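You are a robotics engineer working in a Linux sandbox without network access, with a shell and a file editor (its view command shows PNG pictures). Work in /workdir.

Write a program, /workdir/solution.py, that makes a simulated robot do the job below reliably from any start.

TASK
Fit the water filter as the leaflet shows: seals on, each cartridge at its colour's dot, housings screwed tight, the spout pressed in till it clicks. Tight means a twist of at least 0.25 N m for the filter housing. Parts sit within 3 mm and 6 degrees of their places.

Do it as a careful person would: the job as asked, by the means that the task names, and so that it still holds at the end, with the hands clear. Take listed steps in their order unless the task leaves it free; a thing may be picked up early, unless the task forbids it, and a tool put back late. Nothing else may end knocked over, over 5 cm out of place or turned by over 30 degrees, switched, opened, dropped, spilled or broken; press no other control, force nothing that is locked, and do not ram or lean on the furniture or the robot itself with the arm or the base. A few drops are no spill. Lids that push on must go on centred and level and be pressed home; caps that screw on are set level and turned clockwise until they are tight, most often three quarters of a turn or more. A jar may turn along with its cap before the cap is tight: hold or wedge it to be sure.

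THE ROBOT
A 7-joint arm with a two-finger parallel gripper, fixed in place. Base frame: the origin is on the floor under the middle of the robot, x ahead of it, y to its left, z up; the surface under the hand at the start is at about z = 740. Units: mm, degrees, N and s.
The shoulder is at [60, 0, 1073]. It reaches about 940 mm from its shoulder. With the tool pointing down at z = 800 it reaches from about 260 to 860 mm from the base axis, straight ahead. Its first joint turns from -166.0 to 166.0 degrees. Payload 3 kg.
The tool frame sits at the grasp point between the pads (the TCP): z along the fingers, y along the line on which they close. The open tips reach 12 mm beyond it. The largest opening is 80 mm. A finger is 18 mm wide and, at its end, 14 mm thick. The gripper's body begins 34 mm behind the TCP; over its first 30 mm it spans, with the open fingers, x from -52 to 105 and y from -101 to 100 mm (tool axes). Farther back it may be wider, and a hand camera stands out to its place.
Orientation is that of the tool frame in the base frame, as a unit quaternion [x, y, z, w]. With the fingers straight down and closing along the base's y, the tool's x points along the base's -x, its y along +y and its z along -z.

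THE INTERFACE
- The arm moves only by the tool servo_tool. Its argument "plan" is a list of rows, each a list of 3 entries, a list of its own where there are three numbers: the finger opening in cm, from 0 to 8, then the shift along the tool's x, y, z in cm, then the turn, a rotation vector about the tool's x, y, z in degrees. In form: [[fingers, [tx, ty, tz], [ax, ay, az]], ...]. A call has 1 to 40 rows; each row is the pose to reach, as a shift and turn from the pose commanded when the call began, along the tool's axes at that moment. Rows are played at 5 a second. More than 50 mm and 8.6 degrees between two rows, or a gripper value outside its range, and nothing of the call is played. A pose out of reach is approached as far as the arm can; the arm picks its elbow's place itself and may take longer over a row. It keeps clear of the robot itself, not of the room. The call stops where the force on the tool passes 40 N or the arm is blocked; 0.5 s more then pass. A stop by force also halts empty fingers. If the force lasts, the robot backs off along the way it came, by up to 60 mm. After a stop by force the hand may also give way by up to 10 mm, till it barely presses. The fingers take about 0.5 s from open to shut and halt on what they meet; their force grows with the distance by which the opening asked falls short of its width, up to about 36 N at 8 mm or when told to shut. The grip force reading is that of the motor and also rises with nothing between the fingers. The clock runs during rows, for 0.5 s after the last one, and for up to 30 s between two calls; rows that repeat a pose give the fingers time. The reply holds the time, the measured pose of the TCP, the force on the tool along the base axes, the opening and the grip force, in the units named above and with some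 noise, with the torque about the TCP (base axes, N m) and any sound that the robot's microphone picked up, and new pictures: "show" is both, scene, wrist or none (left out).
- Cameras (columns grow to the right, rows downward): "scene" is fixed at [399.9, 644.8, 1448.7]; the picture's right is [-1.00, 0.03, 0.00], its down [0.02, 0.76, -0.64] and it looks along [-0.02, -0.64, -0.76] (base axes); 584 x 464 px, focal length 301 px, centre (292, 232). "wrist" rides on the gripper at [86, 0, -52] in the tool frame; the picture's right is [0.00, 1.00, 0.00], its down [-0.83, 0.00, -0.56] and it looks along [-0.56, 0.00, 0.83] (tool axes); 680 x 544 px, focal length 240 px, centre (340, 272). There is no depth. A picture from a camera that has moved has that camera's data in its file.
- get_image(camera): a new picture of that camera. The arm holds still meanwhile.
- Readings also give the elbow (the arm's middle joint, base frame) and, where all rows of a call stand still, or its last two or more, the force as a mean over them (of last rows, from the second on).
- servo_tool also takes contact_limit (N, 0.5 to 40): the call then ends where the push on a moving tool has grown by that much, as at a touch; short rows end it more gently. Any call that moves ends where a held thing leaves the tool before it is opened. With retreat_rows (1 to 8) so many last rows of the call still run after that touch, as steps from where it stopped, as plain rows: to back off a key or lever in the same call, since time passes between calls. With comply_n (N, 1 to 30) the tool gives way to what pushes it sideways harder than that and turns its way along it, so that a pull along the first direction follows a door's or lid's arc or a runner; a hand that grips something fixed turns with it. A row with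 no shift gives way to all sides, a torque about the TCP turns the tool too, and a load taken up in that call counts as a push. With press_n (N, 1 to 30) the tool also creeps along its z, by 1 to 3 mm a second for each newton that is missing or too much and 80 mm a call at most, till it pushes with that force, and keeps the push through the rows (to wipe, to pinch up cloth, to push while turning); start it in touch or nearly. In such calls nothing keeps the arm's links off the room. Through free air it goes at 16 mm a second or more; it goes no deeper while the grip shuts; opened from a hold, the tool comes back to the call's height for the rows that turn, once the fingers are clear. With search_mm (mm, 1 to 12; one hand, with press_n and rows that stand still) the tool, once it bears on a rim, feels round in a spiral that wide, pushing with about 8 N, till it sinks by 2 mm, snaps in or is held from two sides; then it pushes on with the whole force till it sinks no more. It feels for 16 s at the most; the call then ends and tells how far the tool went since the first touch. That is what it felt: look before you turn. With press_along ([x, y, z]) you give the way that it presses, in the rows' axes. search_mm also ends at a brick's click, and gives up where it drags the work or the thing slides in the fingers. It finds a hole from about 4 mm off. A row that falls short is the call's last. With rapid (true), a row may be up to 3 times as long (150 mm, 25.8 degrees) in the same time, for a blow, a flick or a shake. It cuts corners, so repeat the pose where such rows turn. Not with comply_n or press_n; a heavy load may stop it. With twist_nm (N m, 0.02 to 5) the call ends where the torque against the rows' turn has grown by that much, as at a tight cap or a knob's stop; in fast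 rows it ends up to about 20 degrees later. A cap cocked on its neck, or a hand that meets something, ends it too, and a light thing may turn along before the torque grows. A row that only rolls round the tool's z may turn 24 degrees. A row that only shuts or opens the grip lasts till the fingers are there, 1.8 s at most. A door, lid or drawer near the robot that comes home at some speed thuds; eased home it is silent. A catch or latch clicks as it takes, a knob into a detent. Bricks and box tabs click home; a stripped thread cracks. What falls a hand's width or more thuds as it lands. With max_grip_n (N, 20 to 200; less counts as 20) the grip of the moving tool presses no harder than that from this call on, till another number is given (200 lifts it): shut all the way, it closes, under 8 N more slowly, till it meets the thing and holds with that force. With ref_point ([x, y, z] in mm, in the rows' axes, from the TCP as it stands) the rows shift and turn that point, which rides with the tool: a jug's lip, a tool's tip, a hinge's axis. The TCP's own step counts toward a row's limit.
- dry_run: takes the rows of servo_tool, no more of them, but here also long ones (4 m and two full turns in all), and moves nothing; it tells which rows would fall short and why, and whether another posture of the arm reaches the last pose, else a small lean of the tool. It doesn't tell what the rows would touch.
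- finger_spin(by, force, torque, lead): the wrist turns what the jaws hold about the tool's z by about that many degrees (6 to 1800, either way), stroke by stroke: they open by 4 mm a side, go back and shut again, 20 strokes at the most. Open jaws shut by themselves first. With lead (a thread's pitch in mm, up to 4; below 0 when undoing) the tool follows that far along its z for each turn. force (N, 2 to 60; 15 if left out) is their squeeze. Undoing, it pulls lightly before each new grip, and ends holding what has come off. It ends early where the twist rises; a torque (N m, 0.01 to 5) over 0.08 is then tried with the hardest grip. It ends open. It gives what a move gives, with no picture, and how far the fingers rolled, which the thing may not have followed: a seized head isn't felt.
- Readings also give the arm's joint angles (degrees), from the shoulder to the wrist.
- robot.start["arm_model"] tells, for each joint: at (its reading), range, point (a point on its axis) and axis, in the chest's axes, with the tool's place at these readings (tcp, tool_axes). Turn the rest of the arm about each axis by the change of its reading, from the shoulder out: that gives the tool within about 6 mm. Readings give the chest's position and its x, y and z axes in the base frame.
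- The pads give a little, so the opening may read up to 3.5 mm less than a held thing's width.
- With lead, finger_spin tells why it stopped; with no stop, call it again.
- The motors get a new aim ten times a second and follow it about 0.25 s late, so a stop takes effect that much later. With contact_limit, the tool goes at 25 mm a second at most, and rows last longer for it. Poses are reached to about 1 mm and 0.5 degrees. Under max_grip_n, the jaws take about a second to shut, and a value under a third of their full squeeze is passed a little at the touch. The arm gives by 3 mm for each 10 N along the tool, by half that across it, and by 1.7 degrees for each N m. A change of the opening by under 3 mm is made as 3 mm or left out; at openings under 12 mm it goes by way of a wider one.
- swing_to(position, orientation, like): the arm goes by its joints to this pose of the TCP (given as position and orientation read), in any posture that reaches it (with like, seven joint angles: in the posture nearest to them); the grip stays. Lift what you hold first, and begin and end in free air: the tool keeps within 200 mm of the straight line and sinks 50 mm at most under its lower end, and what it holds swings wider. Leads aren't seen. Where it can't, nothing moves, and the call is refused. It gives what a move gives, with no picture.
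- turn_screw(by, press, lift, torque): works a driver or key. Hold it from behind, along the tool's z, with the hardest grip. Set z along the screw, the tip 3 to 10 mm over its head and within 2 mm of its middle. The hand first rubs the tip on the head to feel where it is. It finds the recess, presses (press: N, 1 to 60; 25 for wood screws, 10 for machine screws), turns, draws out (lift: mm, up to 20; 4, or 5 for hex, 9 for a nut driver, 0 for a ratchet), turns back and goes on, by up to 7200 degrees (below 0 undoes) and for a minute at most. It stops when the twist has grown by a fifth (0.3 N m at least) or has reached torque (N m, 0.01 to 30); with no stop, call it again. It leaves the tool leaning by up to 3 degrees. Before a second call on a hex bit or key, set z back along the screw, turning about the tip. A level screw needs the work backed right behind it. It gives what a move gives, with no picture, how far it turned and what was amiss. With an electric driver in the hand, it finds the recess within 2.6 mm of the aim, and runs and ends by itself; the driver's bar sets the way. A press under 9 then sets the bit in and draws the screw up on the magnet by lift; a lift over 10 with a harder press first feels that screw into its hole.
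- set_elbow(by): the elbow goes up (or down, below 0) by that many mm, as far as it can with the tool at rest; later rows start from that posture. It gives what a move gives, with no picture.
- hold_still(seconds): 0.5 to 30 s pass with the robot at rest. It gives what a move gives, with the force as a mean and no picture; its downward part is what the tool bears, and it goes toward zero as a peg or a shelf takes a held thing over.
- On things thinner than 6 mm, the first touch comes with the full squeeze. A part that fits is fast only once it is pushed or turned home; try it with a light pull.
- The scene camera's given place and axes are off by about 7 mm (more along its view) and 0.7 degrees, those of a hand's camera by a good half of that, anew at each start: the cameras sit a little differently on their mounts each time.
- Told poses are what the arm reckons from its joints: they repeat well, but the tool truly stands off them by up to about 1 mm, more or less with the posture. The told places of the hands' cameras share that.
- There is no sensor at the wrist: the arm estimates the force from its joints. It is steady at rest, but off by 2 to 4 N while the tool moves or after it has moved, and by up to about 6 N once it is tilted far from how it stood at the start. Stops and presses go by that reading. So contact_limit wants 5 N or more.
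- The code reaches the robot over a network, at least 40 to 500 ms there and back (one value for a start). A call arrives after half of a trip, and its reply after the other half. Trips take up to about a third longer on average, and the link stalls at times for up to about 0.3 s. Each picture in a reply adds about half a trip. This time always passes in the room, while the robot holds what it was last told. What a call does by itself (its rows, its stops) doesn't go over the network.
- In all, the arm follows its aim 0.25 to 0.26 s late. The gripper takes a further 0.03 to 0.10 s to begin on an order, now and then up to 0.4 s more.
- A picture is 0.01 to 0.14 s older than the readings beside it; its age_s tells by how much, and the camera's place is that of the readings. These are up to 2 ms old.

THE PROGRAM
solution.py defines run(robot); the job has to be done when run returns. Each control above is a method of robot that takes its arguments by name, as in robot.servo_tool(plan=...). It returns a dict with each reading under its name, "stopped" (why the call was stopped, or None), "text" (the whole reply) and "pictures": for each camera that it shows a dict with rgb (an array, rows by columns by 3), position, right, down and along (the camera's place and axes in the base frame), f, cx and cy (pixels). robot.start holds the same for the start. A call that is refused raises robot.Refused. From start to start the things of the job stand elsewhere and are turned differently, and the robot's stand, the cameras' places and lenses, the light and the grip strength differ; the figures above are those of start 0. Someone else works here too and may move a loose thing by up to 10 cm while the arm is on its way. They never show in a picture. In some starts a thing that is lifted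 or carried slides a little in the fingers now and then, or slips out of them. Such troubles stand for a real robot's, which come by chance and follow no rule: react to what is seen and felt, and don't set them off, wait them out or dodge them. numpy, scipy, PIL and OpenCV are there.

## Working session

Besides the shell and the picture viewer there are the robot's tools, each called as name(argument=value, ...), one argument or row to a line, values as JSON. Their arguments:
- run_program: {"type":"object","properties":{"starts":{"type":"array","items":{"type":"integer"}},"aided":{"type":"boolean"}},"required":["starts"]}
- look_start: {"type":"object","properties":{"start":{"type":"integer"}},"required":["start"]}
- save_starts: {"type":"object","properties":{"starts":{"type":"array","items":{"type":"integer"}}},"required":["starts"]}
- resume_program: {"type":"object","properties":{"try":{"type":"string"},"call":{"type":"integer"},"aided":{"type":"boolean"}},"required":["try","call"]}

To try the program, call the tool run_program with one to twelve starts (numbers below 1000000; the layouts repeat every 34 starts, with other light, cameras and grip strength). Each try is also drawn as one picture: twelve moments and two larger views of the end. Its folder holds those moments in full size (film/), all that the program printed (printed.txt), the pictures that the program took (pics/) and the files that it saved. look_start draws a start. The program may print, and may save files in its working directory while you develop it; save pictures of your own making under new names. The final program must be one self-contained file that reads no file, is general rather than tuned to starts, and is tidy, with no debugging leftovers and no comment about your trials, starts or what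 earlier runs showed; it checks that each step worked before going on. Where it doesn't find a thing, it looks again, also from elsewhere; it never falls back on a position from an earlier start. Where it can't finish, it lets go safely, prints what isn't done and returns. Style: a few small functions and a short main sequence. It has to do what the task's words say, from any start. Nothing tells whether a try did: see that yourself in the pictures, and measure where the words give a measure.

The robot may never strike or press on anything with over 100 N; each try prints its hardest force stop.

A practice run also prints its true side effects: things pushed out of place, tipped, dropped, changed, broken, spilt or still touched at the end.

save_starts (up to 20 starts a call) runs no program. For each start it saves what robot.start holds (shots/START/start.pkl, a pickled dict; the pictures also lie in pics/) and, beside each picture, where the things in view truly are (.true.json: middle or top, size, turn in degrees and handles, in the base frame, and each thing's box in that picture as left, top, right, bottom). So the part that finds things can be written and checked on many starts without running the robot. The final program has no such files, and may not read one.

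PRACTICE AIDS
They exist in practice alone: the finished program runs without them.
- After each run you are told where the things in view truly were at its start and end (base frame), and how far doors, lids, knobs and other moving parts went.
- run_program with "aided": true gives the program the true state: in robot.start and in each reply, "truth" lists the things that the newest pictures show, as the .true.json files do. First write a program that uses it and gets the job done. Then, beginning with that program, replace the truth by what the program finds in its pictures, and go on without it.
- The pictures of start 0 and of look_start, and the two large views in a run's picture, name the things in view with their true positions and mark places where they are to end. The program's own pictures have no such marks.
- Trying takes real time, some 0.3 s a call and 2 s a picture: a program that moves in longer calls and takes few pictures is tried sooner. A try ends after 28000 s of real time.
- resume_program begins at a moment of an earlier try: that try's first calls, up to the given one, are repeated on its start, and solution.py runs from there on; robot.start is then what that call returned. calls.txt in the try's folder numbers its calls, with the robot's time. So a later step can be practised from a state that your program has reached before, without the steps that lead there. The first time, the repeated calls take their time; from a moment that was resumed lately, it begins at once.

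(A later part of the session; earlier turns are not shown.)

```bash
cd /workdir && cat src/c_see.py src/d_arm.py
```

```text
# ---------------------------------------------------------------- seeing

def ramp(value, zero, one):
    return np.clip((value - zero) / (one - zero), 0, 1)


def tints_of(rgb):
    """How far each pixel shows each tint, with the green table as the measure of the light."""
    red, green, blue = cv2.split(rgb)
    table = rgb[(green > 1.15 * np.maximum(red, blue)) & (green > 20)]
    light = np.median(table, 0) / (.68, 1, .75) if len(table) > 2000 else np.full(3, 110)
    red, green, blue = cv2.split(cv2.GaussianBlur(rgb, (0, 0), .6) / light.astype(np.float32))
    level = (red + green + blue) / 3 + .03
    tints = {"plain": ramp((green - np.maximum(red, blue)) / level, .22, .1),
             "blue": ramp((blue - green) / level, .1, .5),
             "orange": ramp((red - green) / level, .05, .3)}
    grey = tints["plain"] * (1 - tints["blue"]) * (1 - tints["orange"])
    black, value = grey * ramp(level, .6, .35), cv2.GaussianBlur(rgb.max(2), (0, 0), .6) + 3
    thin = ramp(value / cv2.morphologyEx(value, cv2.MORPH_CLOSE, np.ones((7, 7))), .8, .55)
    streaks = grey * ramp(cv2.erode(value, np.ones((5, 5))) / cv2.dilate(value, np.ones((5, 5))), .85, .65)
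    chrome = cv2.morphologyEx(streaks, cv2.MORPH_OPEN, cv2.getStructuringElement(cv2.MORPH_ELLIPSE, (5, 5)))
    return {**tints, "grey": grey, "black": black, "white": grey * ramp(level, .55, .8),
            "dark": np.maximum(black, thin), "chrome": chrome}


def sample(image, pixels):
    pixels = (pixels - .5).astype(np.float32)
    return cv2.remap(image, pixels[..., 0], pixels[..., 1], cv2.INTER_LINEAR)


def hand_boxes(opening):
    """Boxes, as low and high corner in the tool's frame, that hold the fingers, the palm and the camera."""
    gap = opening / 2
    finger = np.array([((-9, gap, -6), (9, gap + 14, 12)), ((-11, gap, -34), (11, gap + 27, -6))])
    return np.vstack([finger, np.sort(finger * (1, -1, 1), 1),
                      [((-32, -102, -105), (32, 102, -34)), ((-52, -45, -200), (50, 45, -40))],
                      [((30, -25, -110), (110, 25, -38))]])


class View:
    """A picture from the wrist camera."""

    def __init__(self, picture, tool, opening):
        self.rgb = picture["rgb"].astype(np.float32)
        self.tints = tints_of(self.rgb)
        self.tool = tool
        self.told = np.eye(4)
        self.told[:3, :3] = Rotation.from_matrix(np.column_stack([picture[k] for k in ("right", "down", "along")])).as_matrix()
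        self.told[:3, 3] = picture["position"]
        self.camera = self.told
        self.focal, self.centre = picture["f"], np.array([picture["cx"], picture["cy"]])
        self.opening = opening
        self.remount(np.eye(4))

    def remount(self, mount):
        """Takes in how the camera truly sits on the hand, and marks the pixels that the hand leaves free."""
        self.camera = self.told @ mount
        self.free = np.zeros(self.rgb.shape[:2], np.float32)
        self.free[4:-4, 4:-4] = 1
        for low, high in hand_boxes(self.opening)[:5]:
            corners = apply(inv(self.camera) @ self.tool, block(low - 2, high + 2, 1000))
            cv2.fillConvexPoly(self.free, cv2.convexHull(self.pixels(corners).astype(np.int32)), 0)

    def pixels(self, points):
        """Where points, given in the camera's frame, lie in the picture."""
        return points[..., :2] / np.maximum(points[..., 2:], 1) * self.focal + self.centre


def blend(views, tint, points, unseen=0):
    """The mean of a tint at a grid of points, over the views that see them."""
    total, count = .05 * unseen, .05
    for view in views:
        pixels = view.pixels(apply(inv(view.camera), points))
        seen = sample(view.free, pixels)
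        total, count = total + seen * sample(view.tints[tint], pixels), count + seen
    return total / count


def likeness(views, probes, where):
    """How well probes suit the views at a pose."""
    return sum(weight * blend(views, tint, apply(where, points)[None]).mean() for points, tint, weight in probes)


def grid(reach, height=0):
    ticks = np.arange(-reach, reach + 1, CELL)
    return np.stack(np.meshgrid(ticks, ticks, [height], indexing="ij"), -1)[:, :, 0]


def search(views, kind, origin, reach, allowed=None, most=1, ways=None):
    """Scores and poses, best first, at which a kind's probes suit the views, within reach of a pose on the table."""
    rim = int(max(norm(points, axis=1).max() for points, _, _ in kind.probes) / CELL) + 2
    layer = lru_cache(None)(lambda tint, z: blend(views, tint, apply(origin, grid(reach + rim * CELL, z))))
    cells, ways = grid(reach), ways or kind.stances
    size = len(cells)
    best, which = np.full((size, size), -9, np.float32), np.zeros((size, size), int)
    for number, stance in enumerate(ways):
        score = np.zeros_like(best)
        for points, tint, weight in kind.probes:
            for i, j, k in np.round(apply(stance, points) / (CELL, CELL, 2)).astype(int) + (rim, rim, 0):
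                score += weight / len(points) * layer(tint, 2 * k)[i:i + size, j:j + size]
        which[score > best] = number
        best = np.maximum(best, score)
    if allowed:
        middles = np.array([apply(stance, kind.probes[0][0].mean(0)) for stance in ways])
        best[~allowed(apply(origin, cells + middles[which]))] = -9
    for _ in range(most):
        i, j = np.unravel_index(best.argmax(), best.shape)
        yield best[i, j], origin @ nudge(cells[i, j]) @ ways[which[i, j]]
        cv2.circle(best, (int(j), int(i)), {SEAL: 16, SPOUT: 48}.get(kind, 24) // CELL, -9, -1)


def outline(pixels):
    """Spots round a cloud of pixels: the two points that each lies between, their shares, the outward normal."""
    ends = cv2.convexHull(pixels.astype(np.float32), returnPoints=False).ravel()
    ends = np.column_stack([ends, np.roll(ends, -1)])
    sides = pixels[ends[:, 1]] - pixels[ends[:, 0]]
    lengths = norm(sides, axis=1) + 1e-9
    reached = np.cumsum(lengths)
    count = int(np.clip(reached[-1] / 3, 12, 120))
    marks = (np.arange(count) + .5) * reached[-1] / count
    side = np.searchsorted(reached, marks)
    share = (reached[side] - marks) / lengths[side]
    return ends[side], np.column_stack([share, 1 - share])[..., None], sides[side, ::-1] * (1, -1) / lengths[side, None]


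def silhouette(view, kind, relative):
    """The outline of a shape at a pose in the camera's frame, as far as it shows: ends, shares, normals and tints."""
    clouds = [(points, view.pixels(apply(relative, points)), tint) for points, tint in kind.pieces]
    inside = {tint: np.zeros_like(view.free) for _, tint in kind.pieces}
    for _, pixels, tint in clouds:
        for covered in {tint, "plain"} & set(inside):
            cv2.fillConvexPoly(inside[covered], cv2.convexHull(pixels.astype(np.int32)), 1)
    found = []
    for points, pixels, tint in clouds:
        ends, shares, normals = outline(pixels)
        spots = (pixels[ends] * shares).sum(1)[None]
        seen = ((sample(view.free, spots) > .99) & (sample(inside[tint], spots + 2.5 * normals) < .5))[0]
        found.append((points[ends][seen], shares[seen], normals[seen], np.full(seen.sum(), tint)))
    return [np.concatenate(column) for column in zip(*found)]


def edge_offsets(view, spots, normals, tints, reach, any_edge):
    """How far along its normal from each spot the picture has an edge, best one where the tint ends; nan for none."""
    steps = np.arange(-reach - 3, reach + 3.1, .5)
    line = spots[:, None] + normals[:, None] * steps[:, None]
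    slope = norm(gaussian_filter1d(sample(view.rgb, line), 1.2, 1, 1), axis=2)
    shown = sum(sample(view.tints[tint], line) * (tints == tint)[:, None] for tint in set(tints))
    before, peak, after = slope[:, 5:-7], slope[:, 6:-6], slope[:, 7:-5]
    drop = shown[:, 2:-10] - shown[:, 10:-2] + any_edge * ramp(peak, 0, 8)
    merit = ((peak >= before) & (peak > after) & (drop > .25)) * drop * np.sqrt(peak)
    best = np.arange(len(spots)), merit.argmax(1)
    fine = (before - after)[best] / (2 * (before - 2 * peak + after)[best] - 1e-9)
    return np.where(merit[best] > 0, steps[6:-6][best[1]] + fine / 2, np.nan)


def match_edges(view, kind, relative, reach, any_edge=0):
    """Pairs the shape's outline with edges in the picture."""
    ends, shares, normals, tints = silhouette(view, kind, relative)
    spots = (view.pixels(apply(relative, ends)) * shares).sum(1)
    offsets = edge_offsets(view, spots, normals, tints, reach, any_edge) if len(spots) else np.zeros(0)
    return ends, shares, normals, spots + normals * offsets[:, None]


def fit(views, kind, relative, spread, reaches=(6, 3, 2, 1.5), any_edge=0):
    """The numbers, about as large as spread, for which relative(numbers, view) lays the shape on the edges.

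    Also gives the share of the outline that then lies on an edge.
    """
    def misses(units):
        return np.concatenate([
            (((view.pixels(apply(relative(units * spread, view), ends)) * shares).sum(1) - edges) * normals).sum(1)
            for view, (ends, shares, normals, edges) in zip(views, pairs)])

    units, unit = np.zeros(len(spread)), np.eye(len(spread))
    for reach in reaches:
        pairs = [match_edges(view, kind, relative(units * spread, view), reach, any_edge) for view in views]
        for _ in range(4):
            left = np.nan_to_num(misses(units))
            slopes = np.array([np.nan_to_num(misses(units + 1e-3 * change)) - left for change in unit]) / 1e-3
            weighted = slopes / (max(.4, reach / 4) ** 2 + left ** 2)
            units = units - np.linalg.solve(weighted @ slopes.T + 5 * unit, weighted @ left + 5 * units)
    left = np.abs(misses(units))
    return units * spread, np.sum(left < 1) / max(len(left), 30)


# ---------------------------------------------------------------- the arm

class Arm:
    """The robot, moved from pose to pose."""

    def __init__(self, robot):
        self.robot = robot
        self.model = {key: np.array(value, float) for key, value in robot.start["arm_model"].items()}
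        self.chest = nudge(robot.start["chest position"])
        self.hand = nudge(self.model["tcp"], turn_of(self.model["tool_axes"].T))
        self.shoulder = apply(self.chest, self.model["point"][0]) * (1, 1, 0)
        self.opening = 80
        self.mount = np.eye(4)
        self.note(robot.start)

    def note(self, reply):
        self.reply, self.width = reply, reply["width"]
        self.tool = nudge(reply["position"], Rotation.from_quat(reply["orientation"]).as_rotvec(degrees=True))
        return reply

    def bearing(self, where):
        return bearing(where[:3, 3] - self.shoulder)

    def polar(self, direction, radius, height):
        return self.shoulder + apply(pose(spin=direction), (radius, 0, height))

    def links(self, joints):
        """How each link is moved from its place in the model at these joint angles."""
        links = [self.chest]
        for angle, point, axis in zip(joints - self.model["at"], self.model["point"], self.model["axis"]):
            links.append(links[-1] @ nudge(point, axis * angle) @ nudge(-point))
        return links

    def forward(self, joints):
        """The tool's pose at these joint angles, and how it changes with each; a turn counts at 200 mm."""
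        links = self.links(joints)
        points = np.array([apply(link, point) for link, point in zip(links, self.model["point"])])
        axes = np.array([link[:3, :3] @ axis for link, axis in zip(links, self.model["axis"])])
        tool = links[-1] @ self.hand
        return tool, np.radians(np.hstack([np.cross(axes, tool[:3, 3] - points), 200 * axes]).T)

    def forearm(self, joints):
        """Points that lie 55 mm within the forearm and its bulge beside the wrist."""
        along, across = self.model["axis"][4:6]
        points = [self.model["point"][5] + aside * across - back * along for aside in (0, 48, 95) for back in (0, 50, 100, 150)]
        return apply(self.links(joints)[5], points)

    def posture(self, goal, joints=None):
        """Joint angles, with the elbow up and well within their ranges, that reach the goal; else None."""
        if joints is None:
            roll = self.bearing(goal) - bearing(goal[:3, 1]) + 90
            joints = np.array([self.bearing(goal), 20, 0, 110, 0, 50, (roll + 225) % 360 - 225])
        low, high = self.model["range"].T + [(10, 10, 10, 32, 10, 12, 4), (-10, -10, -10, -10, -10, -10, -4)]
        for _ in range(40):
            tool, change = self.forward(joints)
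            error = np.r_[goal[:3, 3] - tool[:3, 3], 200 * np.radians(turn_of(goal @ inv(tool)))]
            undo = change.T @ inv(change @ change.T + 1e-3 * np.eye(6))
            step = undo @ error - (np.eye(7) - undo @ change) @ (joints * (0, 0, .6, 0, .1, 0, 0))
            if norm(error) < .5 and norm(step) < .5:
                break
            joints = np.clip(joints + step / max(1, norm(step) / 25), low, high)
        return joints if norm(error) < 2 else None

    def aloft(self, tool, height=CLEAR):
        """A pose above a pose, and as much nearer and more upright as it has to be for the arm to reach it."""
        above = raised(tool, max(0, height - tool[2, 3]))
        easy = downward(self.polar(self.bearing(tool), 560, above[2, 3]), bearing(tool[:3, 1]) - 90)
        return next((row for row in [above] + between(above, easy, 15, 5) if self.posture(row) is not None), easy)

    def arc(self, start, goal):
        """Poses on the way that the joints take from start to goal."""
        first, last = self.posture(start, np.array(self.reply["joint angles"])), self.posture(goal)
        if first is None or last is None:
            return None
        count = int(abs(last - first).max() / 12) + 1
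        return [start] + [self.forward(first + (last - first) * k / count)[0] for k in range(1, count)] + [goal]

    def call(self, control, **arguments):
        """Uses one of the robot's controls. Gives why it stopped, or None."""
        try:
            return self.note(getattr(self.robot, control)(**arguments))["stopped"]
        except self.robot.Refused as refusal:
            raise Trouble(refusal) from refusal

    def swing(self, goal):
        joints, orientation = self.posture(goal), Rotation.from_matrix(goal[:3, :3]).as_quat()
        if joints is None:
            raise Trouble("a pose is out of reach")
        try:
            stopped = self.call("swing_to", position=goal[:3, 3].tolist(), orientation=orientation.tolist(), like=joints.tolist())
        except Trouble:
            way = self.arc(self.tool, goal)
            stopped = self.move(*way) if way else "there is no way to a pose"
        if stopped:
            raise Trouble(stopped)

    def play(self, poses, **options):
        ways = [inv(self.tool) @ goal for goal in poses]
        plan = [[self.opening / 10, (way[:3, 3] / 10).tolist(), turn_of(way).tolist()] for way in ways]
        return self.call("servo_tool", plan=plan, **options)

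    def move(self, *goals, **options):
        """Goes straight from goal to goal, and raises Trouble if it is stopped."""
        rows = [row for a, b in zip((self.tool, *goals), goals) for row in between(a, b)]
        for k in range(0, len(rows), 20):
            stopped = self.play(rows[k:k + 20], **options)
            if stopped:
                raise Trouble(stopped)

    def settle(self, goal):
        for _ in range(3):
            if distance(self.tool, goal) > .5 or norm(turn_of(inv(self.tool) @ goal)) > .3:
                self.move(goal)

    def feel(self, goal):
        """Goes toward the goal, slowly at the end, till it meets something. Tells whether it did.

        The joints' friction may read as a touch as the arm sets off, so an early touch is tried again.
        """
        start = self.tool
        for limit in (7, 11):
            rows = between(self.tool, goal, 1.5)
            met = self.play(rows[-9::-12][::-1] + rows[-8:], contact_limit=limit)
            if not met or distance(self.tool, start) > min(10, distance(start, goal) / 3):
                break
        return bool(met)

    def press(self, force, poses=None, **options):
        """Presses straight down, on the spot unless poses are given."""
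        self.play(poses or [self.tool] * 10, press_n=force, press_along=(-self.tool[2, :3]).tolist(), **options)

    def rise(self):
        if self.tool[2, 3] < CLEAR - 3:
            self.move(self.aloft(self.tool))

    def hover(self, goal):
        """Brings the empty hand to a pose from above."""
        self.rise()
        self.swing(self.aloft(goal))
        self.move(goal)

    def jaws(self, opening, **options):
        self.opening = opening
        self.play([self.tool] * 3, **options)

    def look(self):
        self.play([self.tool] * 2, show="wrist")
        view = View(self.reply["pictures"]["wrist"], self.tool, self.width)
        view.remount(self.mount)
        return view

    def look_from(self, goal):
        self.swing(goal)
        return self.look()
```

```bash
cd /workdir && cat src/e_find.py
```

```text
# ---------------------------------------------------------------- finding things

def refine(views, kind, guess, spread, **options):
    """The pose near the guess, moved along the base's axes, that suits the pictures best, and how well."""
    def moved(numbers):
        return nudge(guess[:3, 3] + numbers[:3], numbers[3:]) @ nudge(-guess[:3, 3]) @ guess

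    numbers, support = fit(views, kind, lambda x, view: inv(view.camera) @ moved(x), np.array(spread), **options)
    return moved(numbers), support


def locate(views, kind, guess, **options):
    """The same for a loose thing, which may be the other way round or, if nothing else suits, lean on something."""
    lies = 45 < lean_of(guess) < 135
    turned = pose(guess[:3, 3], bearing(-guess[:3, 2]), lean_of(guess)) if lies else guess @ pose(lean=180)
    spin = 0 if kind is SEAL and lean_of(guess) < 5 else 20
    where, support = guess, -1
    for reaches, lead in ((), 0), ((20, 14, 9), .1):
        for start in [guess, turned] if kind is HOUSING else [guess]:
            flat, better = refine(views, kind, start, (20, 20, 0, 0, 0, spin), reaches=(*reaches, 6, 3, 2, 1.5), **options)
            if better > support + lead:
                where, support = flat, better
    if support < (.6 if kind in CANS else .85) and kind.grips:
        leaning, better = refine(views, kind, where, (20, 20, 10, 15, 15, spin), **options)
        if better > support + .12 and Thing(kind, leaning).points()[:, 2].min() > TABLE - 3:
            where, support = leaning, better
    return pose(where[:3, 3], bearing(where[:3, 2]), lean_of(where)) if lies and kind in CANS else where, support


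def on_table(where):
    return pose((*where[:2, 3], TABLE), bearing(where[:3, 0]))


def spot_head(arm):
    """The head's rough pose, looked for from ever more directions."""
    ahead = arm.bearing(arm.tool)
    for radius, aside in product((460, 580), (0, 40, -40, 80, -80, 120, -120)):
        direction = np.clip(ahead + aside, -150, 150)
        view = arm.look_from(downward(arm.polar(direction, radius, TABLE + 300), direction))
        for _, guess in search([view], HEAD, on_table(arm.tool), 560, most=2):
            head, support = refine([view], HEAD, guess, (20, 20, 4, .5, .5, 10))
            if support > .6:
                return on_table(head)
    raise Trouble("the filter head was not found")


def circle(arm, head):
    """Close views from all sides of the head."""
    stops = (-30, 200, -90), (-30, 160, 0), (90, 200, 0), (90, 200, 90), (0, 160, 180), (90, 200, 180)
    return [arm.look_from(downward(apply(head, (along, 0, height)), arm.bearing(head) + spin)) for along, height, spin in stops]


def sweep(arm, head, shift=0):
    """Views of the whole table, from the far side and from the near side."""
    ahead = arm.bearing(head) + shift
    far = [downward(arm.polar(ahead + aside, 700, TABLE + 290), ahead + aside + 180, -18) for aside in (28, 0, -34)]
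    near = [downward(arm.polar(ahead + aside, 470, TABLE + 290), ahead + aside) for aside in (-34, 0, 24)]
    return [arm.look_from(goal) for goal in far + near]


def calibrate(arm, views, rough):
    """The head's exact pose. Finds, along with it, how the camera truly sits on the hand."""
    def head(numbers):
        return rough @ pose((*numbers[:2], 0), numbers[2])

    numbers, support = fit(views, HEAD, lambda x, view: inv(view.told @ nudge(x[3:6], x[6:])) @ head(x),
                           np.array([20, 20, 5, 8, 8, 8, 1, 1, 1]), (14, 9, 5, 3, 2, 1.5))
    print('calib', numbers.round(2), round(support, 2))  # DEV
    if support < .6:
        raise Trouble("the filter head could not be measured")
    arm.mount = nudge(numbers[3:6], numbers[6:])
    for view in views:
        view.remount(arm.mount)
    return head(numbers)


def read_dots(views, head):
    """The colours of the dots, pin by pin."""
    dots = np.array([[apply(head @ pin, DOT) for pin in PINS]])
    shown = {tint: blend(views, tint, dots)[0] for tint in CARTRIDGES}
    return max(permutations(CARTRIDGES), key=lambda order: sum(shown[tint][k] for k, tint in enumerate(order)))


def table_edges(views, head):
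    """The green table's outline, as rows (a, b, c) for which a x + b y + c is the distance beyond an edge."""
    cells = apply(head, grid(720))
    green = cv2.erode((blend(views, "plain", cells, 1) < .4).astype(np.uint8), np.ones((5, 5)))
    labels = cv2.connectedComponents(green)[1]
    return ConvexHull(cells[labels == np.bincount(labels[labels > 0]).argmax(), :2]).equations


def look_down(arm, spot):
    """A view from straight above a spot on the table."""
    camera = downward(spot + (0, 0, 300), bearing(spot - arm.shoulder) + 180, -18)
    arm.hover(arm.aloft(camera @ nudge(-CAMERA)))
    return arm.look()


def look_into(arm, holder):
    """The pose of a spout that is upright in the stand or in the head's socket, and whether there is one."""
    seat, tint = (SPOUT.stances[0], "orange") if holder.kind is STAND else (raised(SOCKET, 30), "blue")
    views = [look_down(arm, on_table(holder.pose @ seat)[:3, 3])]
    if holder.kind is STAND:
        holder.pose = locate(views, STAND, holder.pose)[0]
    where = max(spun(holder.pose @ seat, 1), key=lambda way: likeness(views, NECK_FROM_ABOVE, way))
    bare_mouth = likeness(views, [(rod(7.5, 21, 21), tint, 1)], where)
    print('   spout in', holder.kind.name, round(likeness(views, NECK_FROM_ABOVE, where), 2), round(bare_mouth, 2), TRUTH(arm, SPOUT, where))  # DEV
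    return where, likeness(views, NECK_FROM_ABOVE, where) > .2 and bare_mouth < .35


class Bench:
    """What is on the table."""

    def __init__(self, arm):
        self.arm = arm
        rough = spot_head(arm)
        close, wide = circle(arm, rough), sweep(arm, rough)
        self.head = Thing(HEAD, calibrate(arm, close + wide, rough))
        self.dots = read_dots(close, self.head.pose)
        self.edges = table_edges(wide, self.head.pose)
        self.fitted, self.loose, self.held, self.origin = [], [], None, None
        self.mishap = False     # whether anything has failed
        self.misses = []        # the tool's poses in failed grips
        self.doubtful = []      # parts that a failed try may have left at their seats
        self.update(wide)

    def inset(self, points):
        """How far points lie within the table's edges."""
        return -(points[..., :2] @ self.edges[:, :2].T + self.edges[:, 2]).max(-1)

    def is_clear(self, points):
        """Whether points lie over the table and beside the leaflet."""
        to_leaflet = apply(inv(self.leaflet.pose), points)
        return (self.inset(points) > 12) & ((abs(to_leaflet[..., 0]) > 220) | (to_leaflet[..., 1] < -5))

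    def is_open(self, points):
        """Whether they lie beside the head, too."""
        return self.is_clear(points) & (abs(apply(inv(self.head.pose), points)[..., :2] - (30, -8)) > (165, 58)).any(-1)

    def on_pin(self, where):
        return lean_of(where) < 30 and any(norm((inv(self.head.pose @ pin) @ where)[:2, 3]) < 7 for pin in PINS)

    def on_rest(self, seal):
        """The rest on which a seal lies flat, or None."""
        return next((rest for rest in self.of(REST) if lean_of(seal.pose) < 5
                     and (abs((inv(rest.pose) @ seal.pose)[:3, 3] - (0, 0, 14)) < (120, 8, 2.5)).all()), None)

    def find(self, kind, wide, close):
        """The loose things of a kind: on the open table in the wide views, in any way near the head in the close ones."""
        wanted, matches, found = kind.count - sum(thing.kind is kind for thing in self.fitted), [], []
        searches = [(wide, search(wide, kind, self.head.pose, 640, self.is_open, kind.count + 3))]
        fallen = [[*kind.stances, *kind.askew]] + [[raised(kind.stances[0], 30)]] * (kind in CANS)
        for ways in fallen if close else ():
            searches += [(close, search(close, kind, self.head.pose @ nudge((40, 50, 0)), 280, self.is_clear, kind.count + 3, ways))]
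        for views, guesses in searches if wanted else ():
            for score, guess in guesses:
                faint = kind is SPOUT or views is close and kind in CARTRIDGES.values()
                where, support = locate(views, kind, guess, any_edge=.3 * faint)
                print('   cand', kind.name, where[:3, 3], round(lean_of(where)), round(score, 2), round(support, 2)) if VERBOSE else 0  # DEV
                if support > .35 and score * support > .09 and not self.on_pin(where):
                    matches.append((score * support, where))
        for _, where in sorted(matches, key=lambda match: -match[0]):
            if all(distance(where, other.pose) > (18 if kind is SEAL else 30) for other in found):
                found.append(Thing(kind, where))
        return found[:wanted]

    def look_over(self, shift=0):
        self.arm.opening = 80
        self.arm.rise()
        wide = sweep(self.arm, self.head.pose, shift)
        spots = apply(self.head.pose, [(-160, -40, 0), (0, -40, 0), (160, -40, 0), (160, 150, 0), (0, 150, 0), (-160, 150, 0)])
        self.update(wide, [look_down(self.arm, spot) for spot in spots if self.mishap])

    def update(self, wide, close=()):
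        self.leaflet = Thing(LEAFLET, next(search(wide, LEAFLET, self.head.pose @ nudge((0, 240, 0)), 160))[1])
        self.loose = [thing for kind in (REST, STAND, SEAL, *CANS) for thing in self.find(kind, wide, close)]
        upright = [look_into(self.arm, holder) for holder in self.of(STAND) + [self.head] * self.mishap]
        self.loose += [Thing(SPOUT, where) for where, seen in upright if seen] or self.find(SPOUT, wide, close)
        print('   loose', [(t.kind.name[:3], *apply(inv(self.head.pose), t.pose[:3, 3]).round().astype(int).tolist(), round(lean_of(t.pose))) for t in self.loose])  # DEV
        for seal in self.of(SEAL):
            rest = self.on_rest(seal)
            if rest:
                along = (inv(rest.pose) @ seal.pose)[0, 3]
                seal.pose = pose((*seal.pose[:2, 3], TABLE + 14), bearing(rest.pose[:3, 0]) + np.copysign(90, along))

    def of(self, kind):
        return [thing for thing in self.loose if thing.kind is kind]

    def things(self):
        return [self.head, self.leaflet] + self.fitted + self.doubtful + self.loose
```

```bash
cd /workdir && cat src/f_plan.py
```

```text
# ---------------------------------------------------------------- planning

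def gap(points, boxes):
    """The least distance from points to boxes."""
    points = points[norm(points, axis=1) < 260]
    beyond = np.maximum(abs(points[:, None] - boxes.mean(1)) - (boxes[:, 1] - boxes[:, 0]) / 2, 0)
    return norm(beyond, axis=2).min(initial=50)


class Room:
    """Tells how far the hand, and what it holds, keep from the things on the table."""

    def __init__(self, things, opening, touched=(), spare=0):
        """The fingers may come near the touched things, and with their tips by spare nearer to any other."""
        self.boxes = hand_boxes(opening)
        self.tips, self.corners = (np.vstack([block(*box, 1000) for box in part]) for part in np.split(self.boxes, [4]))
        self.boxes[:4] -= (0, 0, spare)
        self.all = np.vstack([thing.points() for thing in things])
        self.untouched = np.vstack([thing.points() for thing in things if thing not in touched])

    def __call__(self, tool, held=None):
        if apply(tool, self.tips)[:, 2].min() < TABLE - 1:
            return 0
        gaps = [gap(apply(inv(tool), self.untouched), self.boxes[:4]), gap(apply(inv(tool), self.all), self.boxes[4:]),
                apply(tool, self.corners)[:, 2].min() - TABLE]
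        if held:
            own = Thing(held.kind, np.eye(4)).points()
            gaps += [gap(apply(inv(tool @ held.pose), self.all), np.array([[own.min(0), own.max(0)]])),
                     apply(tool @ held.pose, own)[:, 2].min() - TABLE]
        return min(gaps)

    def admits(self, arm, joints):
        """Whether the arm can take a posture, with its forearm clear."""
        return joints is not None and cdist(arm.forearm(joints), self.all).min() > 60


def is_handy(kind, where, grip):
    """Whether the tool points down well enough and, on a lying part, has its fingers side by side."""
    tool = where @ grip
    return lean_of(tool) > 123 and (kind is SEAL or is_upright(where) or abs(tool[2, 1]) < .1)


def effort(arm, room, tool, rise):
    """How awkward it is to work at a pose, and the wrist's roll there; infinite where it can't be done."""
    look = backed(tool, BACK)
    clear = min(map(room, (tool, backed(tool, 25), backed(tool, 50), look, raised(look, 60), raised(tool, rise / 2))))
    joints = arm.posture(tool) if clear > 3 else None
    if joints is None or not all(room.admits(arm, arm.posture(near, joints)) for near in (tool, look, raised(tool, rise))):
        return np.inf, 0
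    strains = 16 - clear, 58 - joints[3], abs(joints[4]) - 40, 10 - joints[5], abs(joints[6] + 45) - 142
    return np.maximum(strains, 0) @ (4, 1.5, .5, 1, 6), joints[6]


def choose(bench, part, start, goals, grips):
    """The easiest grip on a part that lies at start, and goal for it; or None."""
    arm, kind = bench.arm, part.kind
    others = [thing for thing in bench.things() if thing is not part]
    spaced = [seal for seal in bench.of(SEAL) if distance(seal.pose, part.pose) > 75]
    touched = bench.of(REST) + spaced if kind is SEAL and bench.on_rest(part) else ()
    rooms = Room(others, kind.opening, touched, 4 * (kind is SEAL)), Room(others, kind.widths[1] + 12, [bench.head])
    known = {}

    def cost(end, tool):
        key = end, (tool.round(1) + 0).tobytes()
        if key not in known:
            known[key] = effort(arm, rooms[end], tool, kind.rise)
        return known[key]

    def misses(tool):
        return sum(distance(tool, miss) < 15 and abs(np.diag(inv(miss) @ tool)).min() > .94 for miss in bench.misses)

    pairs = [(360 - lean_of(start @ grip) - lean_of(goal @ grip), grip, goal)
             for grip in grips if is_handy(kind, start, grip) for goal in goals if is_handy(kind, goal, grip)]
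    best, chosen = np.inf, None
    for tilts, grip, goal in sorted(pairs, key=lambda pair: pair[0]):
        first, roll = cost(0, start @ grip) if tilts / 2 < best else (np.inf, 0)
        if tilts / 2 + first < best:
            second, last_roll = cost(1, goal @ grip)
            total = tilts / 2 + first + second + abs(last_roll - roll) / 20 + abs(last_roll + 45) / 40 + 60 * misses(start @ grip)
            if total < best:
                best, chosen = total, (grip, goal)
    if chosen: print('   choose', kind.name[:3], round(best), ' '.join('%d/%d/%d' % (180 - lean_of(t), abs(np.degrees(np.arcsin(t[2, 1]))) + .5, round(bearing(t[:3, 1]) - 90 - arm.bearing(t)) % 360) for t in (start @ chosen[0], chosen[1] @ chosen[0])))  # DEV
    return chosen


def free_spots(bench, part, count=3):
    """Clear places on the table, handy for the arm and near the part, as poses."""
    arm = bench.arm
    spots = np.array([arm.polar(arm.bearing(part.pose) + aside, radius, TABLE) for aside in range(-70, 71, 3) for radius in range(420, 701, 20)])
    clear = cKDTree(np.vstack([thing.points()[:, :2] for thing in bench.things() if thing is not part])).query(spots[:, :2])[0]
    merit = np.minimum(np.minimum(clear, bench.inset(spots)), 130) - norm(spots - part.pose[:3, 3], axis=1) / 12
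    merit -= abs(norm((spots - arm.shoulder)[:, :2], axis=1) - 540) / 8
    found = []
    for _ in range(count):
        found.append(spots[merit.argmax()])
        merit[norm(spots - found[-1], axis=1) < 70] = -np.inf
    return [nudge(spot) for spot in found]


def standing(bench, part):
    """Poses in which a part would stand upright, in its stand or on a free spot."""
    spots = [stand.pose for stand in bench.of(STAND)] if part.kind is SPOUT else free_spots(bench, part)
    return [goal for spot in spots for goal in spun(spot @ part.kind.stances[0])]


def can_be_stood(bench, part, ways):
    """Those of the ways to lie from which a part can be stood up."""
    return [way for way in ways if choose(bench, part, way, standing(bench, part), part.kind.grips)]


def lying(bench, part):
    """Poses on free spots in which a cartridge or a housing would lie handily."""
    return can_be_stood(bench, part, [spot @ pose(spin=bench.arm.bearing(spot) + side) @ part.kind.stances[1]
                                      for spot in free_spots(bench, part) for side in (-70, 70)])


def pinches(part, skews=(0,), rolls=(0,)):
    """Grips from above on a seal or the spout that lies anyhow; a tilted hand takes it with the pads' lower corners."""
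    found, tilts, depths = [], (0, -20, 20, -35, 35), (1.5, 6) if part.kind is SEAL else (4, 8)
    for hold, flip, skew, tilt, roll, depth in product(part.kind.holds, (0, 180), skews, tilts, rolls, depths):
        spot = part.pose @ hold
        inward = (part.pose - spot)[:3, 3] * (1, 1, 0) * (part.kind is SEAL) * abs(skew) / 200
        tool = downward(spot[:3, 3] + inward, bearing(spot[:3, 0]) + flip + skew, tilt) @ nudge(turn=(roll, 0, 0))
        corner = np.array([9 * np.sign(-tool[2, 0] * abs(tilt)), 0, 12])
        tool = tool @ nudge(-corner * (.6, 0, 1))
        if abs(spot[2, 0]) < (.5 if part.kind is SEAL else .75):
            found.append(inv(part.pose) @ raised(tool, spot[2, 3] - depth - apply(tool, corner)[2]))
    return found


def tipping(bench, part):
    """Poses just above free spots from which a seal or the spout, let go, sinks flat and lies handily."""
    attitude, sides = nudge(-part.pose[:3, 3]) @ part.pose, (-70, 70)
    if part.kind is SEAL:
        level = np.cross(attitude[:3, 2], (0, 0, np.copysign(1, attitude[2, 2])))
        attitude, sides = nudge(turn=level * max(0, 25 - abs(lean_of(attitude) - 90))) @ attitude, range(0, 360, 45)
    points = Thing(part.kind, attitude).points()
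    hung = nudge((*-points.mean(0)[:2], 5 - points[:, 2].min())) @ attitude
    ways = [spot @ pose(spin=bench.arm.bearing(spot) + side - bearing(hung[:3, 2])) @ hung
            for spot in free_spots(bench, part) for side in sides]
    return ways if part.kind is SEAL else can_be_stood(bench, part, ways) or ways


def moves(bench, parts, seats):
    """Parts with goals and grips, from the most wanted on: to a seat, else to a handier place."""
    yield from ((part, seats, part.kind.grips) for part in parts if lean_of(part.pose) < 25)
    yield from ((part, standing(bench, part), part.kind.grips) for part in parts if part.kind is not SEAL)
    yield from ((part, lying(bench, part), part.kind.grips) for part in parts if part.kind in CANS)
    fallen = [part for part in parts if part.kind.holds and not bench.on_rest(part)]
    for slants in (), ((-22, 0, 22), (-12, 0, 12)):
        yield from ((part, tipping(bench, part), pinches(part, *slants)) for part in fallen)


def clearing_moves(bench, parts):
    """The same for taking a neighbour of the parts out of the way."""
    apart = {other: min(distance(other.pose, part.pose) for part in parts)
             for other in bench.loose if other.kind in CANS and other not in parts}
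    return ((other, standing(bench, other), other.kind.grips) for other in sorted(apart, key=apart.get) if apart[other] < 170)


def first_move(bench, options):
    """The first of these parts that can be moved, with its grip and its goal; or None."""
    for part, goals, grips in options:
        chosen = choose(bench, part, part.pose, goals, grips)
        if chosen:
            return part, *chosen


def pokes(arm, part, direction):
    """Poses, the most upright first, in which the shut fingers reach down into a lying part."""
    leans = [(0, 0, 0)] + [tilt * pose(spin=direction + side)[:3, 0] for tilt in (15, 30, 45) for side in range(0, 360, 45)]
    heights, shifts = {SPOUT: ([1.5], [0, -30, 30, -55]), HOUSING: ([8, 34], [0])}.get(part.kind, ([8], [0]))
    for lean, spin, height, shift in product(leans, range(0, 360, 45), heights, shifts):
        attitude = nudge(turn=lean) @ downward((0, 0, 0), direction + spin)
        spot = part.points().mean(0) + shift * part.pose[:3, 2] - 12 * attitude[:3, 2]
        spot[2] = TABLE + height - apply(attitude, block((-9, -14, 12), (9, 14, 12), 30))[:, 2].min()
        if arm.posture(nudge(spot) @ attitude) is not None:
            yield nudge(spot) @ attitude


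def pushes(bench, part):
    """Ways to push a lying part into the open with the shut fingers: how awkward, the tool's first pose and its last."""
    others, points = [thing for thing in bench.things() if thing is not part], part.points()
    before, after = Room(bench.things(), 0), Room(others, 0)
    crowd = cKDTree(after.all[:, :2])
    for direction in bearing(part.pose[:3, 2]) + np.arange(0, 360, 45 if part.kind is SPOUT else 90):
        way = pose(spin=direction)[:3, 0]
        space = [min(crowd.query(swept[:, :2])[0].min(), bench.inset(swept).min(), 50)
                 for swept in (points + way * gone for gone in (0, 20, 40, 60))]
        if space[-1] < space[0] + 15 or min(space) < space[0] - 2:
            continue
        for poke in pokes(bench.arm, part, direction):
            line = [nudge(-way * back) @ poke for back in range(-30, 100, 3)]
            gaps = [gap(apply(inv(tool), points), after.boxes) for tool in line]
            first = next((line[k] for k in range(np.argmin(gaps), len(line)) if gaps[k] > 6), poke)
            last = nudge(way * 66) @ first
            if all(after(row) > 3 for row in between(first, last, 15)):
                cost = effort(bench.arm, before, first, 40)[0] + effort(bench.arm, after, last, 40)[0]
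                if cost < np.inf:
                    yield cost + 1.5 * (180 - lean_of(first)) - 3 * space[-1], first, last
```

```bash
cd /workdir && cat src/g_act.py src/z_dev.py tail_log.py
```

```text
# ---------------------------------------------------------------- handling

def close_on(arm, kind, tool):
    """Goes in to a pose and shuts the fingers there."""
    arm.opening = kind.opening
    arm.move(backed(tool, 45), contact_limit=12)
    arm.settle(backed(tool, 45))
    if not arm.feel(tool):
        arm.settle(tool)
    if distance(arm.tool, tool) > 4:
        raise Trouble(f"the hand met something on its way to the {kind.name}")
    for squeeze in sorted({20, kind.squeeze}):
        arm.jaws(0, max_grip_n=squeeze)
    if not kind.widths[0] < arm.width < kind.widths[1]:
        raise Trouble(f"the grip on the {kind.name} reads {arm.width} mm")


def look_closely(bench, part, grip):
    """Brings the open hand over a part. Gives the part's exact pose, and whether it was seen there."""
    arm, above = bench.arm, backed(part.pose @ grip, BACK)
    arm.opening = 80
    if part.kind is SPOUT and is_upright(part.pose):
        found = look_into(arm, bench.head if distance(part.pose, bench.head.pose @ SOCKET) < 40 else bench.of(STAND)[0])
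        arm.hover(above)
        return found
    arm.hover(above)
    where, support = locate([arm.look()], part.kind, part.pose, any_edge=.3)
    print('   support', round(support, 2))  # DEV
    return where, support > (.4 if part.kind is SPOUT else .5)


def take(bench, part, grip):
    """Picks a part up, unless a close look shows that it lies otherwise. Tells whether it did."""
    arm, kind, expected = bench.arm, part.kind, part.pose
    where, seen = look_closely(bench, part, grip)
    print('   take', kind.name, where[:3, 3], 'moved', where[:3, 3] - part.pose[:3, 3], TRUTH(arm, kind, where))  # DEV
    if not seen:
        raise Trouble(f"the {kind.name} is not where it was")
    part.pose = where
    if distance(where @ grip, expected @ grip) > 12 or where[:3, 2] @ expected[:3, 2] < .95:
        return False
    bench.misses.append(where @ grip)
    close_on(arm, kind, where @ grip)
    bench.misses.pop()
    bench.loose.remove(part)
    missed = inv(arm.tool) @ where @ grip
    centred = nudge(missed[:3, 3] * (kind is not SEAL, 0, 1), turn_of(missed) * (0, 1, 0))
    bench.held, bench.origin = Thing(kind, centred @ inv(grip)), where
    arm.move(raised(arm.tool, kind.rise))
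    return True


def carry(bench, goal):
    """Takes the held part to a pose of the tool, no higher than it has to."""
    arm = bench.arm
    room = Room(bench.things(), arm.width)
    for height in range(TABLE, CLEAR + 100, 15):
        way = arm.arc(arm.aloft(arm.tool, height), arm.aloft(goal, height))
        if (way and all(room(row, bench.held) > 12 for a, b in zip(way, way[1:]) for row in between(a, b, 15, 5))
                and all(room.admits(arm, joints) for joints in map(arm.posture, way) if joints is not None)):
            print('   carry at', height)  # DEV
            return arm.move(*way, goal)
    raise Trouble("there is no free way for the part")


def measure_held(arm, held):
    """Looks at how a cartridge or a housing sits in the fingers. A slide is believed only if it suits clearly better."""
    def slid(numbers):
        return nudge(numbers[:3], numbers[3:]) @ held.pose

    def attempt(play, *reaches):
        return fit(views, held.kind, lambda x, view: inv(view.camera) @ view.tool @ slid(x),
                   np.array([play, .7, play, .7, play, 1]), (*reaches, 4, 2, 1.5), any_edge=.3)

    views = [arm.look()]
    near = attempt(1)
    far = max(attempt(6, 12, 7), attempt(6, 30, 30, 20, 12, 7), key=lambda found: found[1])
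    numbers, support = far if far[1] > max(.55, near[1] + .1) else near
    print('   held', numbers, round(near[1], 2), round(far[1], 2), TRUTH(arm, held.kind, arm.tool @ slid(numbers)))  # DEV
    if support < .45 and far[1] < .45:
        raise Trouble(f"the {held.kind.name} has slid far in the fingers")
    held.pose = slid(numbers)


def lower(bench, goal):
    """Carries the held part over a pose and sets it down there. If it bears on a rim, it is tried a little aside."""
    arm, held, kind = bench.arm, bench.held, bench.held.kind
    carry(bench, raised(goal, kind.rise) @ inv(held.pose))
    for along, across in ((0, 0), (2, 0), (-2, 0), (0, 2), (0, -2), (4, 0), (-4, 0), (0, 4), (0, -4)):
        if kind in CANS:
            measure_held(arm, held)
        if kind is SPOUT: arm.look()  # DEV
        tool = goal @ inv(held.pose)
        tool[:3, 3] += apply(pose(spin=bearing(tool[:3, 1])), (across, along, 0))
        arm.settle(raised(tool, kind.rise))
        arm.feel(raised(tool, -4))
        short = (arm.tool - tool)[2, 3]
        print('   lowered', (arm.tool - tool)[:3, 3], arm.reply['force'], TRUTH(arm, kind, arm.tool @ held.pose))  # DEV
        if arm.width < kind.widths[0]:
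            raise Trouble(f"the {kind.name} slipped out of the fingers")
        if short < kind.slack:
            return
        arm.move(raised(arm.tool, kind.rise - short))
    raise Trouble(f"the {kind.name} does not go down to its place")


def release(bench):
    arm = bench.arm
    arm.jaws(min(80, max(arm.width, 10) + 16))
    bench.held = None
    arm.move(backed(arm.tool, BACK))


def push_clear(bench, parts):
    """Pushes one of the parts that lie hemmed in into the open. Tells whether there was a way to."""
    arm, ways = bench.arm, [way for part in parts if part.kind is not SEAL and not is_upright(part.pose) for way in pushes(bench, part)]
    if ways:
        cost, first, last = min(ways, key=lambda way: way[0])
        print('   push', cost, first[:3, 3], last[:3, 3], lean_of(first))  # DEV
        arm.opening = 0
        arm.hover(backed(first, BACK))
        arm.move(first, last, contact_limit=12)
        arm.move(backed(between(last, first, 10)[0], BACK))
        bench.look_over()
    return bool(ways)


def bring(bench, kind, seats=()):
    """Sets a part of a kind down at one of the seats, after what other moves that takes. The fingers stay shut.

    Without seats, it stands all parts of the kind upright.
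    """
    for _ in range(12):
        parts = [part for part in bench.of(kind) if seats or not is_upright(part.pose)]
        if not parts and seats:
            raise Trouble(f"no {kind.name} was found")
        if not parts:
            return
        parts.sort(key=lambda part: lean_of(part.pose) + (inv(bench.head.pose) @ part.pose)[0, 3] / 10)
        move = first_move(bench, moves(bench, parts, seats))
        if not move and push_clear(bench, parts):
            continue
        move = move or first_move(bench, clearing_moves(bench, parts))
        if not move:
            break
        part, grip, goal = move
        if not take(bench, part, grip):
            continue
        lower(bench, goal)
        if any(goal is seat for seat in seats):
            return
        release(bench)
        bench.loose.append(Thing(part.kind, goal))
        if part.kind not in CANS:
            bench.look_over()
    raise Trouble(f"there is no way to take the {kind.name}")


def let_go(bench):
    """Frees the hand and takes it up. What it still holds goes back to where it was, or is eased down on the spot."""
    arm = bench.arm
    arm.play([arm.tool] * 5)
    if bench.held and arm.width > bench.held.kind.widths[0]:
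        try:
            arm.move(raised(arm.tool, 20))
            lower(bench, bench.origin)
        except Trouble:
            arm.feel(raised(arm.tool, TABLE + 12 - arm.tool[2, 3]))
    if arm.opening < 80:
        release(bench)
    arm.opening = 80
    arm.rise()


# ---------------------------------------------------------------- the steps

def over(arm, seat, height):
    """A handy pose for the tool, pointing down over a seat."""
    return downward(apply(seat, (0, 0, height)), arm.bearing(seat) + 45)


def inspect(bench, kind, seat):
    """Looks at a seat. Gives the part's pose there, or None, and whether it is home."""
    def attempt(start, play, *reaches):
        return refine(views, kind, start, (play, play, 5, sway, sway, 0), reaches=(*reaches, 3, 2, 1.5), any_edge=.3)

    views, sway = [bench.arm.look()], 8 if kind is SEAL else 1
    near, far = attempt(seat, .7), attempt(seat, .7, 10, 6)
    where, support = far if far[1] > near[1] + .1 or near[1] <= .5 else near
    for side in range(0, 360, 45) if kind is SEAL else ():
        hung, better = attempt(seat @ pose(spin=side) @ pose((2, 0, 9), 0, 18), 2, 6)
        if better > max(.7, support + .1):
            where, support = hung, better
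    print('   inspect', kind.name, (where - seat)[:3, 3], round(lean_of(where), 1), round(support, 2), TRUTH(bench.arm, kind, seat))  # DEV
    if support <= .5:
        return None, False
    return where, distance(where, seat) < 2.5 and lean_of(where) < 4.5 + sway / 2


def is_there(bench, kind, seat):
    """Whether a part has come to its seat before; that is looked into only after a mishap."""
    if not bench.mishap:
        return False
    bench.arm.hover(over(bench.arm, seat, 110))
    return inspect(bench, kind, seat)[0] is not None


def draw_back(arm):
    """Takes the fingers off a seal before they open wide."""
    arm.move(raised(arm.tool, 25))
    arm.opening = 80
    arm.move(backed(arm.tool, 50))


def work_down(bench, seat, hung):
    """Centres a seal that hangs on its boss between the fingers. Then one presses on its high side and slides off the boss."""
    arm, room = bench.arm, Room(bench.things(), 68, [bench.head, *bench.fitted, *bench.doubtful])
    tool = min(spun(over(arm, seat, 14)), key=lambda way: effort(arm, room, way, 45)[0] + 200 * abs(way[:3, 0] @ hung[:3, 2]))
    arm.opening = 68
    arm.hover(raised(tool, 45))
    arm.settle(raised(tool, 45))
    arm.feel(raised(tool, -2))
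    for opening in (55, 62):
        arm.jaws(opening)
    low = np.sign(tool[:3, 1] @ hung[:3, 2])
    slide = [raised(tool, 20) @ nudge((0, low * aside, 0)) for aside in np.clip(np.linspace(14, 3, 22), 7.5, 12)]
    arm.move(raised(tool, 20), slide[0])
    arm.press(10, slide)
    print('   pushed', (inv(tool) @ arm.tool)[:3, 3] * (1, low, -1), arm.reply['force'])  # DEV
    draw_back(arm)


def put_seal(bench, kind, seat):
    """Lets a seal drop round its boss, and works it down if it hangs."""
    arm = bench.arm
    if not is_there(bench, kind, seat):
        bring(bench, kind, spun(raised(seat, 17)))
        arm.opening = 12
        arm.play([nudge((*(arm.tool - seat)[:2, 3] / 8, 1)) @ arm.tool] * 4)
        bench.held = None
        draw_back(arm)
    for _ in range(4):
        where, home = inspect(bench, kind, seat)
        if home or where is None:
            return home
        work_down(bench, seat, where)
    return inspect(bench, kind, seat)[1]


def put_cartridge(bench, kind, seat):
    """Sets a cartridge on its pin. The housings are stood up first, as fitted parts would leave no room for that."""
    if all(thing.kind is SEAL for thing in bench.fitted):
        bring(bench, HOUSING)
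    if not is_there(bench, kind, seat):
        bring(bench, kind, spun(seat))
        release(bench)
    return inspect(bench, kind, seat)[1]


def put_housing(bench, kind, seat):
    """Sets a housing on its thread and screws it down till it is tight."""
    arm = bench.arm
    if not is_there(bench, kind, seat):
        bring(bench, kind, spun(raised(seat, 6)))
    if bench.held and lean_of(arm.tool) < 177:
        release(bench)
    if not bench.held:
        arm.hover(over(arm, seat, 95))
        close_on(arm, kind, over(arm, seat, 45))
    bench.held = None
    tight = any("torque" in (arm.call("finger_spin", by=400, force=20, torque=.4, lead=3) or "") for _ in range(4))
    arm.opening = 72
    arm.move(backed(arm.tool, BACK))
    return tight and inspect(bench, kind, seat)[1]


def put_spout(bench, kind, seat):
    """Puts the spout in its socket, presses ever harder till it clicks, and looks whether it points the right way."""
    arm = bench.arm
    bring(bench, kind, [seat])
    for force in (15, 20, 25, 30, None):
        if force:
            arm.press(force)
        else:
            arm.play(between(arm.tool, raised(arm.tool, -8), .4))
        print('   press', force, arm.tool[:3, 3], arm.reply.get('heard'), arm.reply['force'], TRUTH(arm, kind, seat))  # DEV
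        if arm.reply.get("heard"):
            release(bench)
            where, seen = look_into(arm, bench.head)
            return seen and norm(turn_of(inv(seat) @ where)) < 5
    return False


def steps(bench):
    """The leaflet's steps, each a list of jobs: what does the job, the kind of part and its seat."""
    head = bench.head.pose
    pins = [head @ pin for pin in PINS]
    return [[(put_seal, SEAL, raised(pin, 32)) for pin in pins],
            [(put_cartridge, CARTRIDGES[tint], raised(pin, 81)) for pin, tint in zip(pins, bench.dots)],
            [(put_housing, HOUSING, raised(pin, 85)) for pin in pins],
            [(put_spout, SPOUT, head @ SOCKET @ pose((0, 0, 30), -90))]]


def work_through(bench, jobs):
    """Does the jobs of a step. After a failure it looks over the table anew, and that job waits till last."""
    for attempt, shift in enumerate(ATTEMPTS):
        try:
            if attempt:
                let_go(bench)
                bench.look_over(shift)
            while jobs:
                put, kind, seat = jobs[0]
                print(f'[{len(_LOG)}]', kind.name)  # DEV
                bench.doubtful = [thing for thing in bench.doubtful if thing.pose is not seat]
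                if not put(bench, kind, seat):
                    raise Trouble(f"the {kind.name} is not home")
                bench.fitted.append(Thing(kind, seat))
                jobs.pop(0)
            return
        except Trouble as trouble:
            print(f"A try failed: {trouble}")
            bench.arm.look()  # DEV
            bench.mishap = True
            bench.doubtful.append(Thing(*jobs[0][1:]))
            jobs.append(jobs.pop(0))
    raise Trouble("too many tries failed")


def survey(arm):
    """What is on the table, looked for anew if the head is not made out."""
    for _ in range(2):
        with suppress(Trouble):
            return Bench(arm)
    return Bench(arm)


def run(robot):
    arm, bench, left = Arm(robot), None, ["seals", "cartridges", "housings", "spout"]
    try:
        bench = survey(arm)
        _STATE.update(head=bench.head.pose, mount=arm.mount)  # DEV
        for jobs in steps(bench):
            work_through(bench, jobs)
            left.pop(0)
    except Trouble as trouble:
        print(f"Not done: {', '.join(left)} ({trouble})")
    if bench:
        with suppress(Trouble):
            let_go(bench)




def TRUTH(arm, kind, where):  # DEV
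    c = apply(where, (28, 0, 71.3)) if kind is SPOUT else where[:3, 3]  # DEV
    ts = [t for t in arm.reply.get('truth') or [] if t['name'].endswith(kind.name)]  # DEV
    if not ts: return ''  # DEV
    t = min(ts, key=lambda t: norm(c - t['centre']))  # DEV
    return 'T%s tilt %s/%.0f' % ((t['centre'] - c).round(1), t['tilt'], lean_of(where)) + (' yaw %.1f' % ((t['yaw'] - 90 - bearing(where[:3, 0]) + 180) % 360 - 180) if kind is SPOUT else '')  # DEV

# ======== dev logging
import pickle as _pk, traceback as _tb, time as _time
np.set_printoptions(precision=2,suppress=True,linewidth=170)
_LOG=[]; _STATE={}
import builtins as _bi
def print(*a,**k):
    with open('dbg.txt','a') as f: _bi.print(*a,file=f)
    if not str(a[0]).startswith((' ','[','calib')): _bi.print(*[str(x)[-300:] for x in a])
class _Proxy:
    def __init__(s,r): s._r=r; s.start=r.start; s.Refused=r.Refused
    def __getattr__(s,n):
        f=getattr(s._r,n)
        def g(**k):
            try: r=f(**k)
            except s._r.Refused as e:
                print('REFUSED',n,e); raise
            e={a:b for a,b in r.items() if a!='pictures'}; e['call']=n; e['args']=k
            e['pictures']={c:{a:b for a,b in p.items() if a!='rgb'} for c,p in r.get('pictures',{}).items()}
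            _LOG.append(e)
            if r.get('stopped') or r.get('heard'): print('   #%d'%len(_LOG),n,np.array(r.get('position')),r.get('width'),str(r.get('stopped'))[:90],r.get('heard') or '')
            return r
        return g
_main=globals().get('experiment') or run
def run(robot):
    try: _main(_Proxy(robot))
    except Exception: print('CRASH',_tb.format_exc())
    _pk.dump({'log':_LOG,'state':_STATE,'start':{a:b for a,b in robot.start.items() if a!='pictures'}},open('log.pkl','wb'))
```

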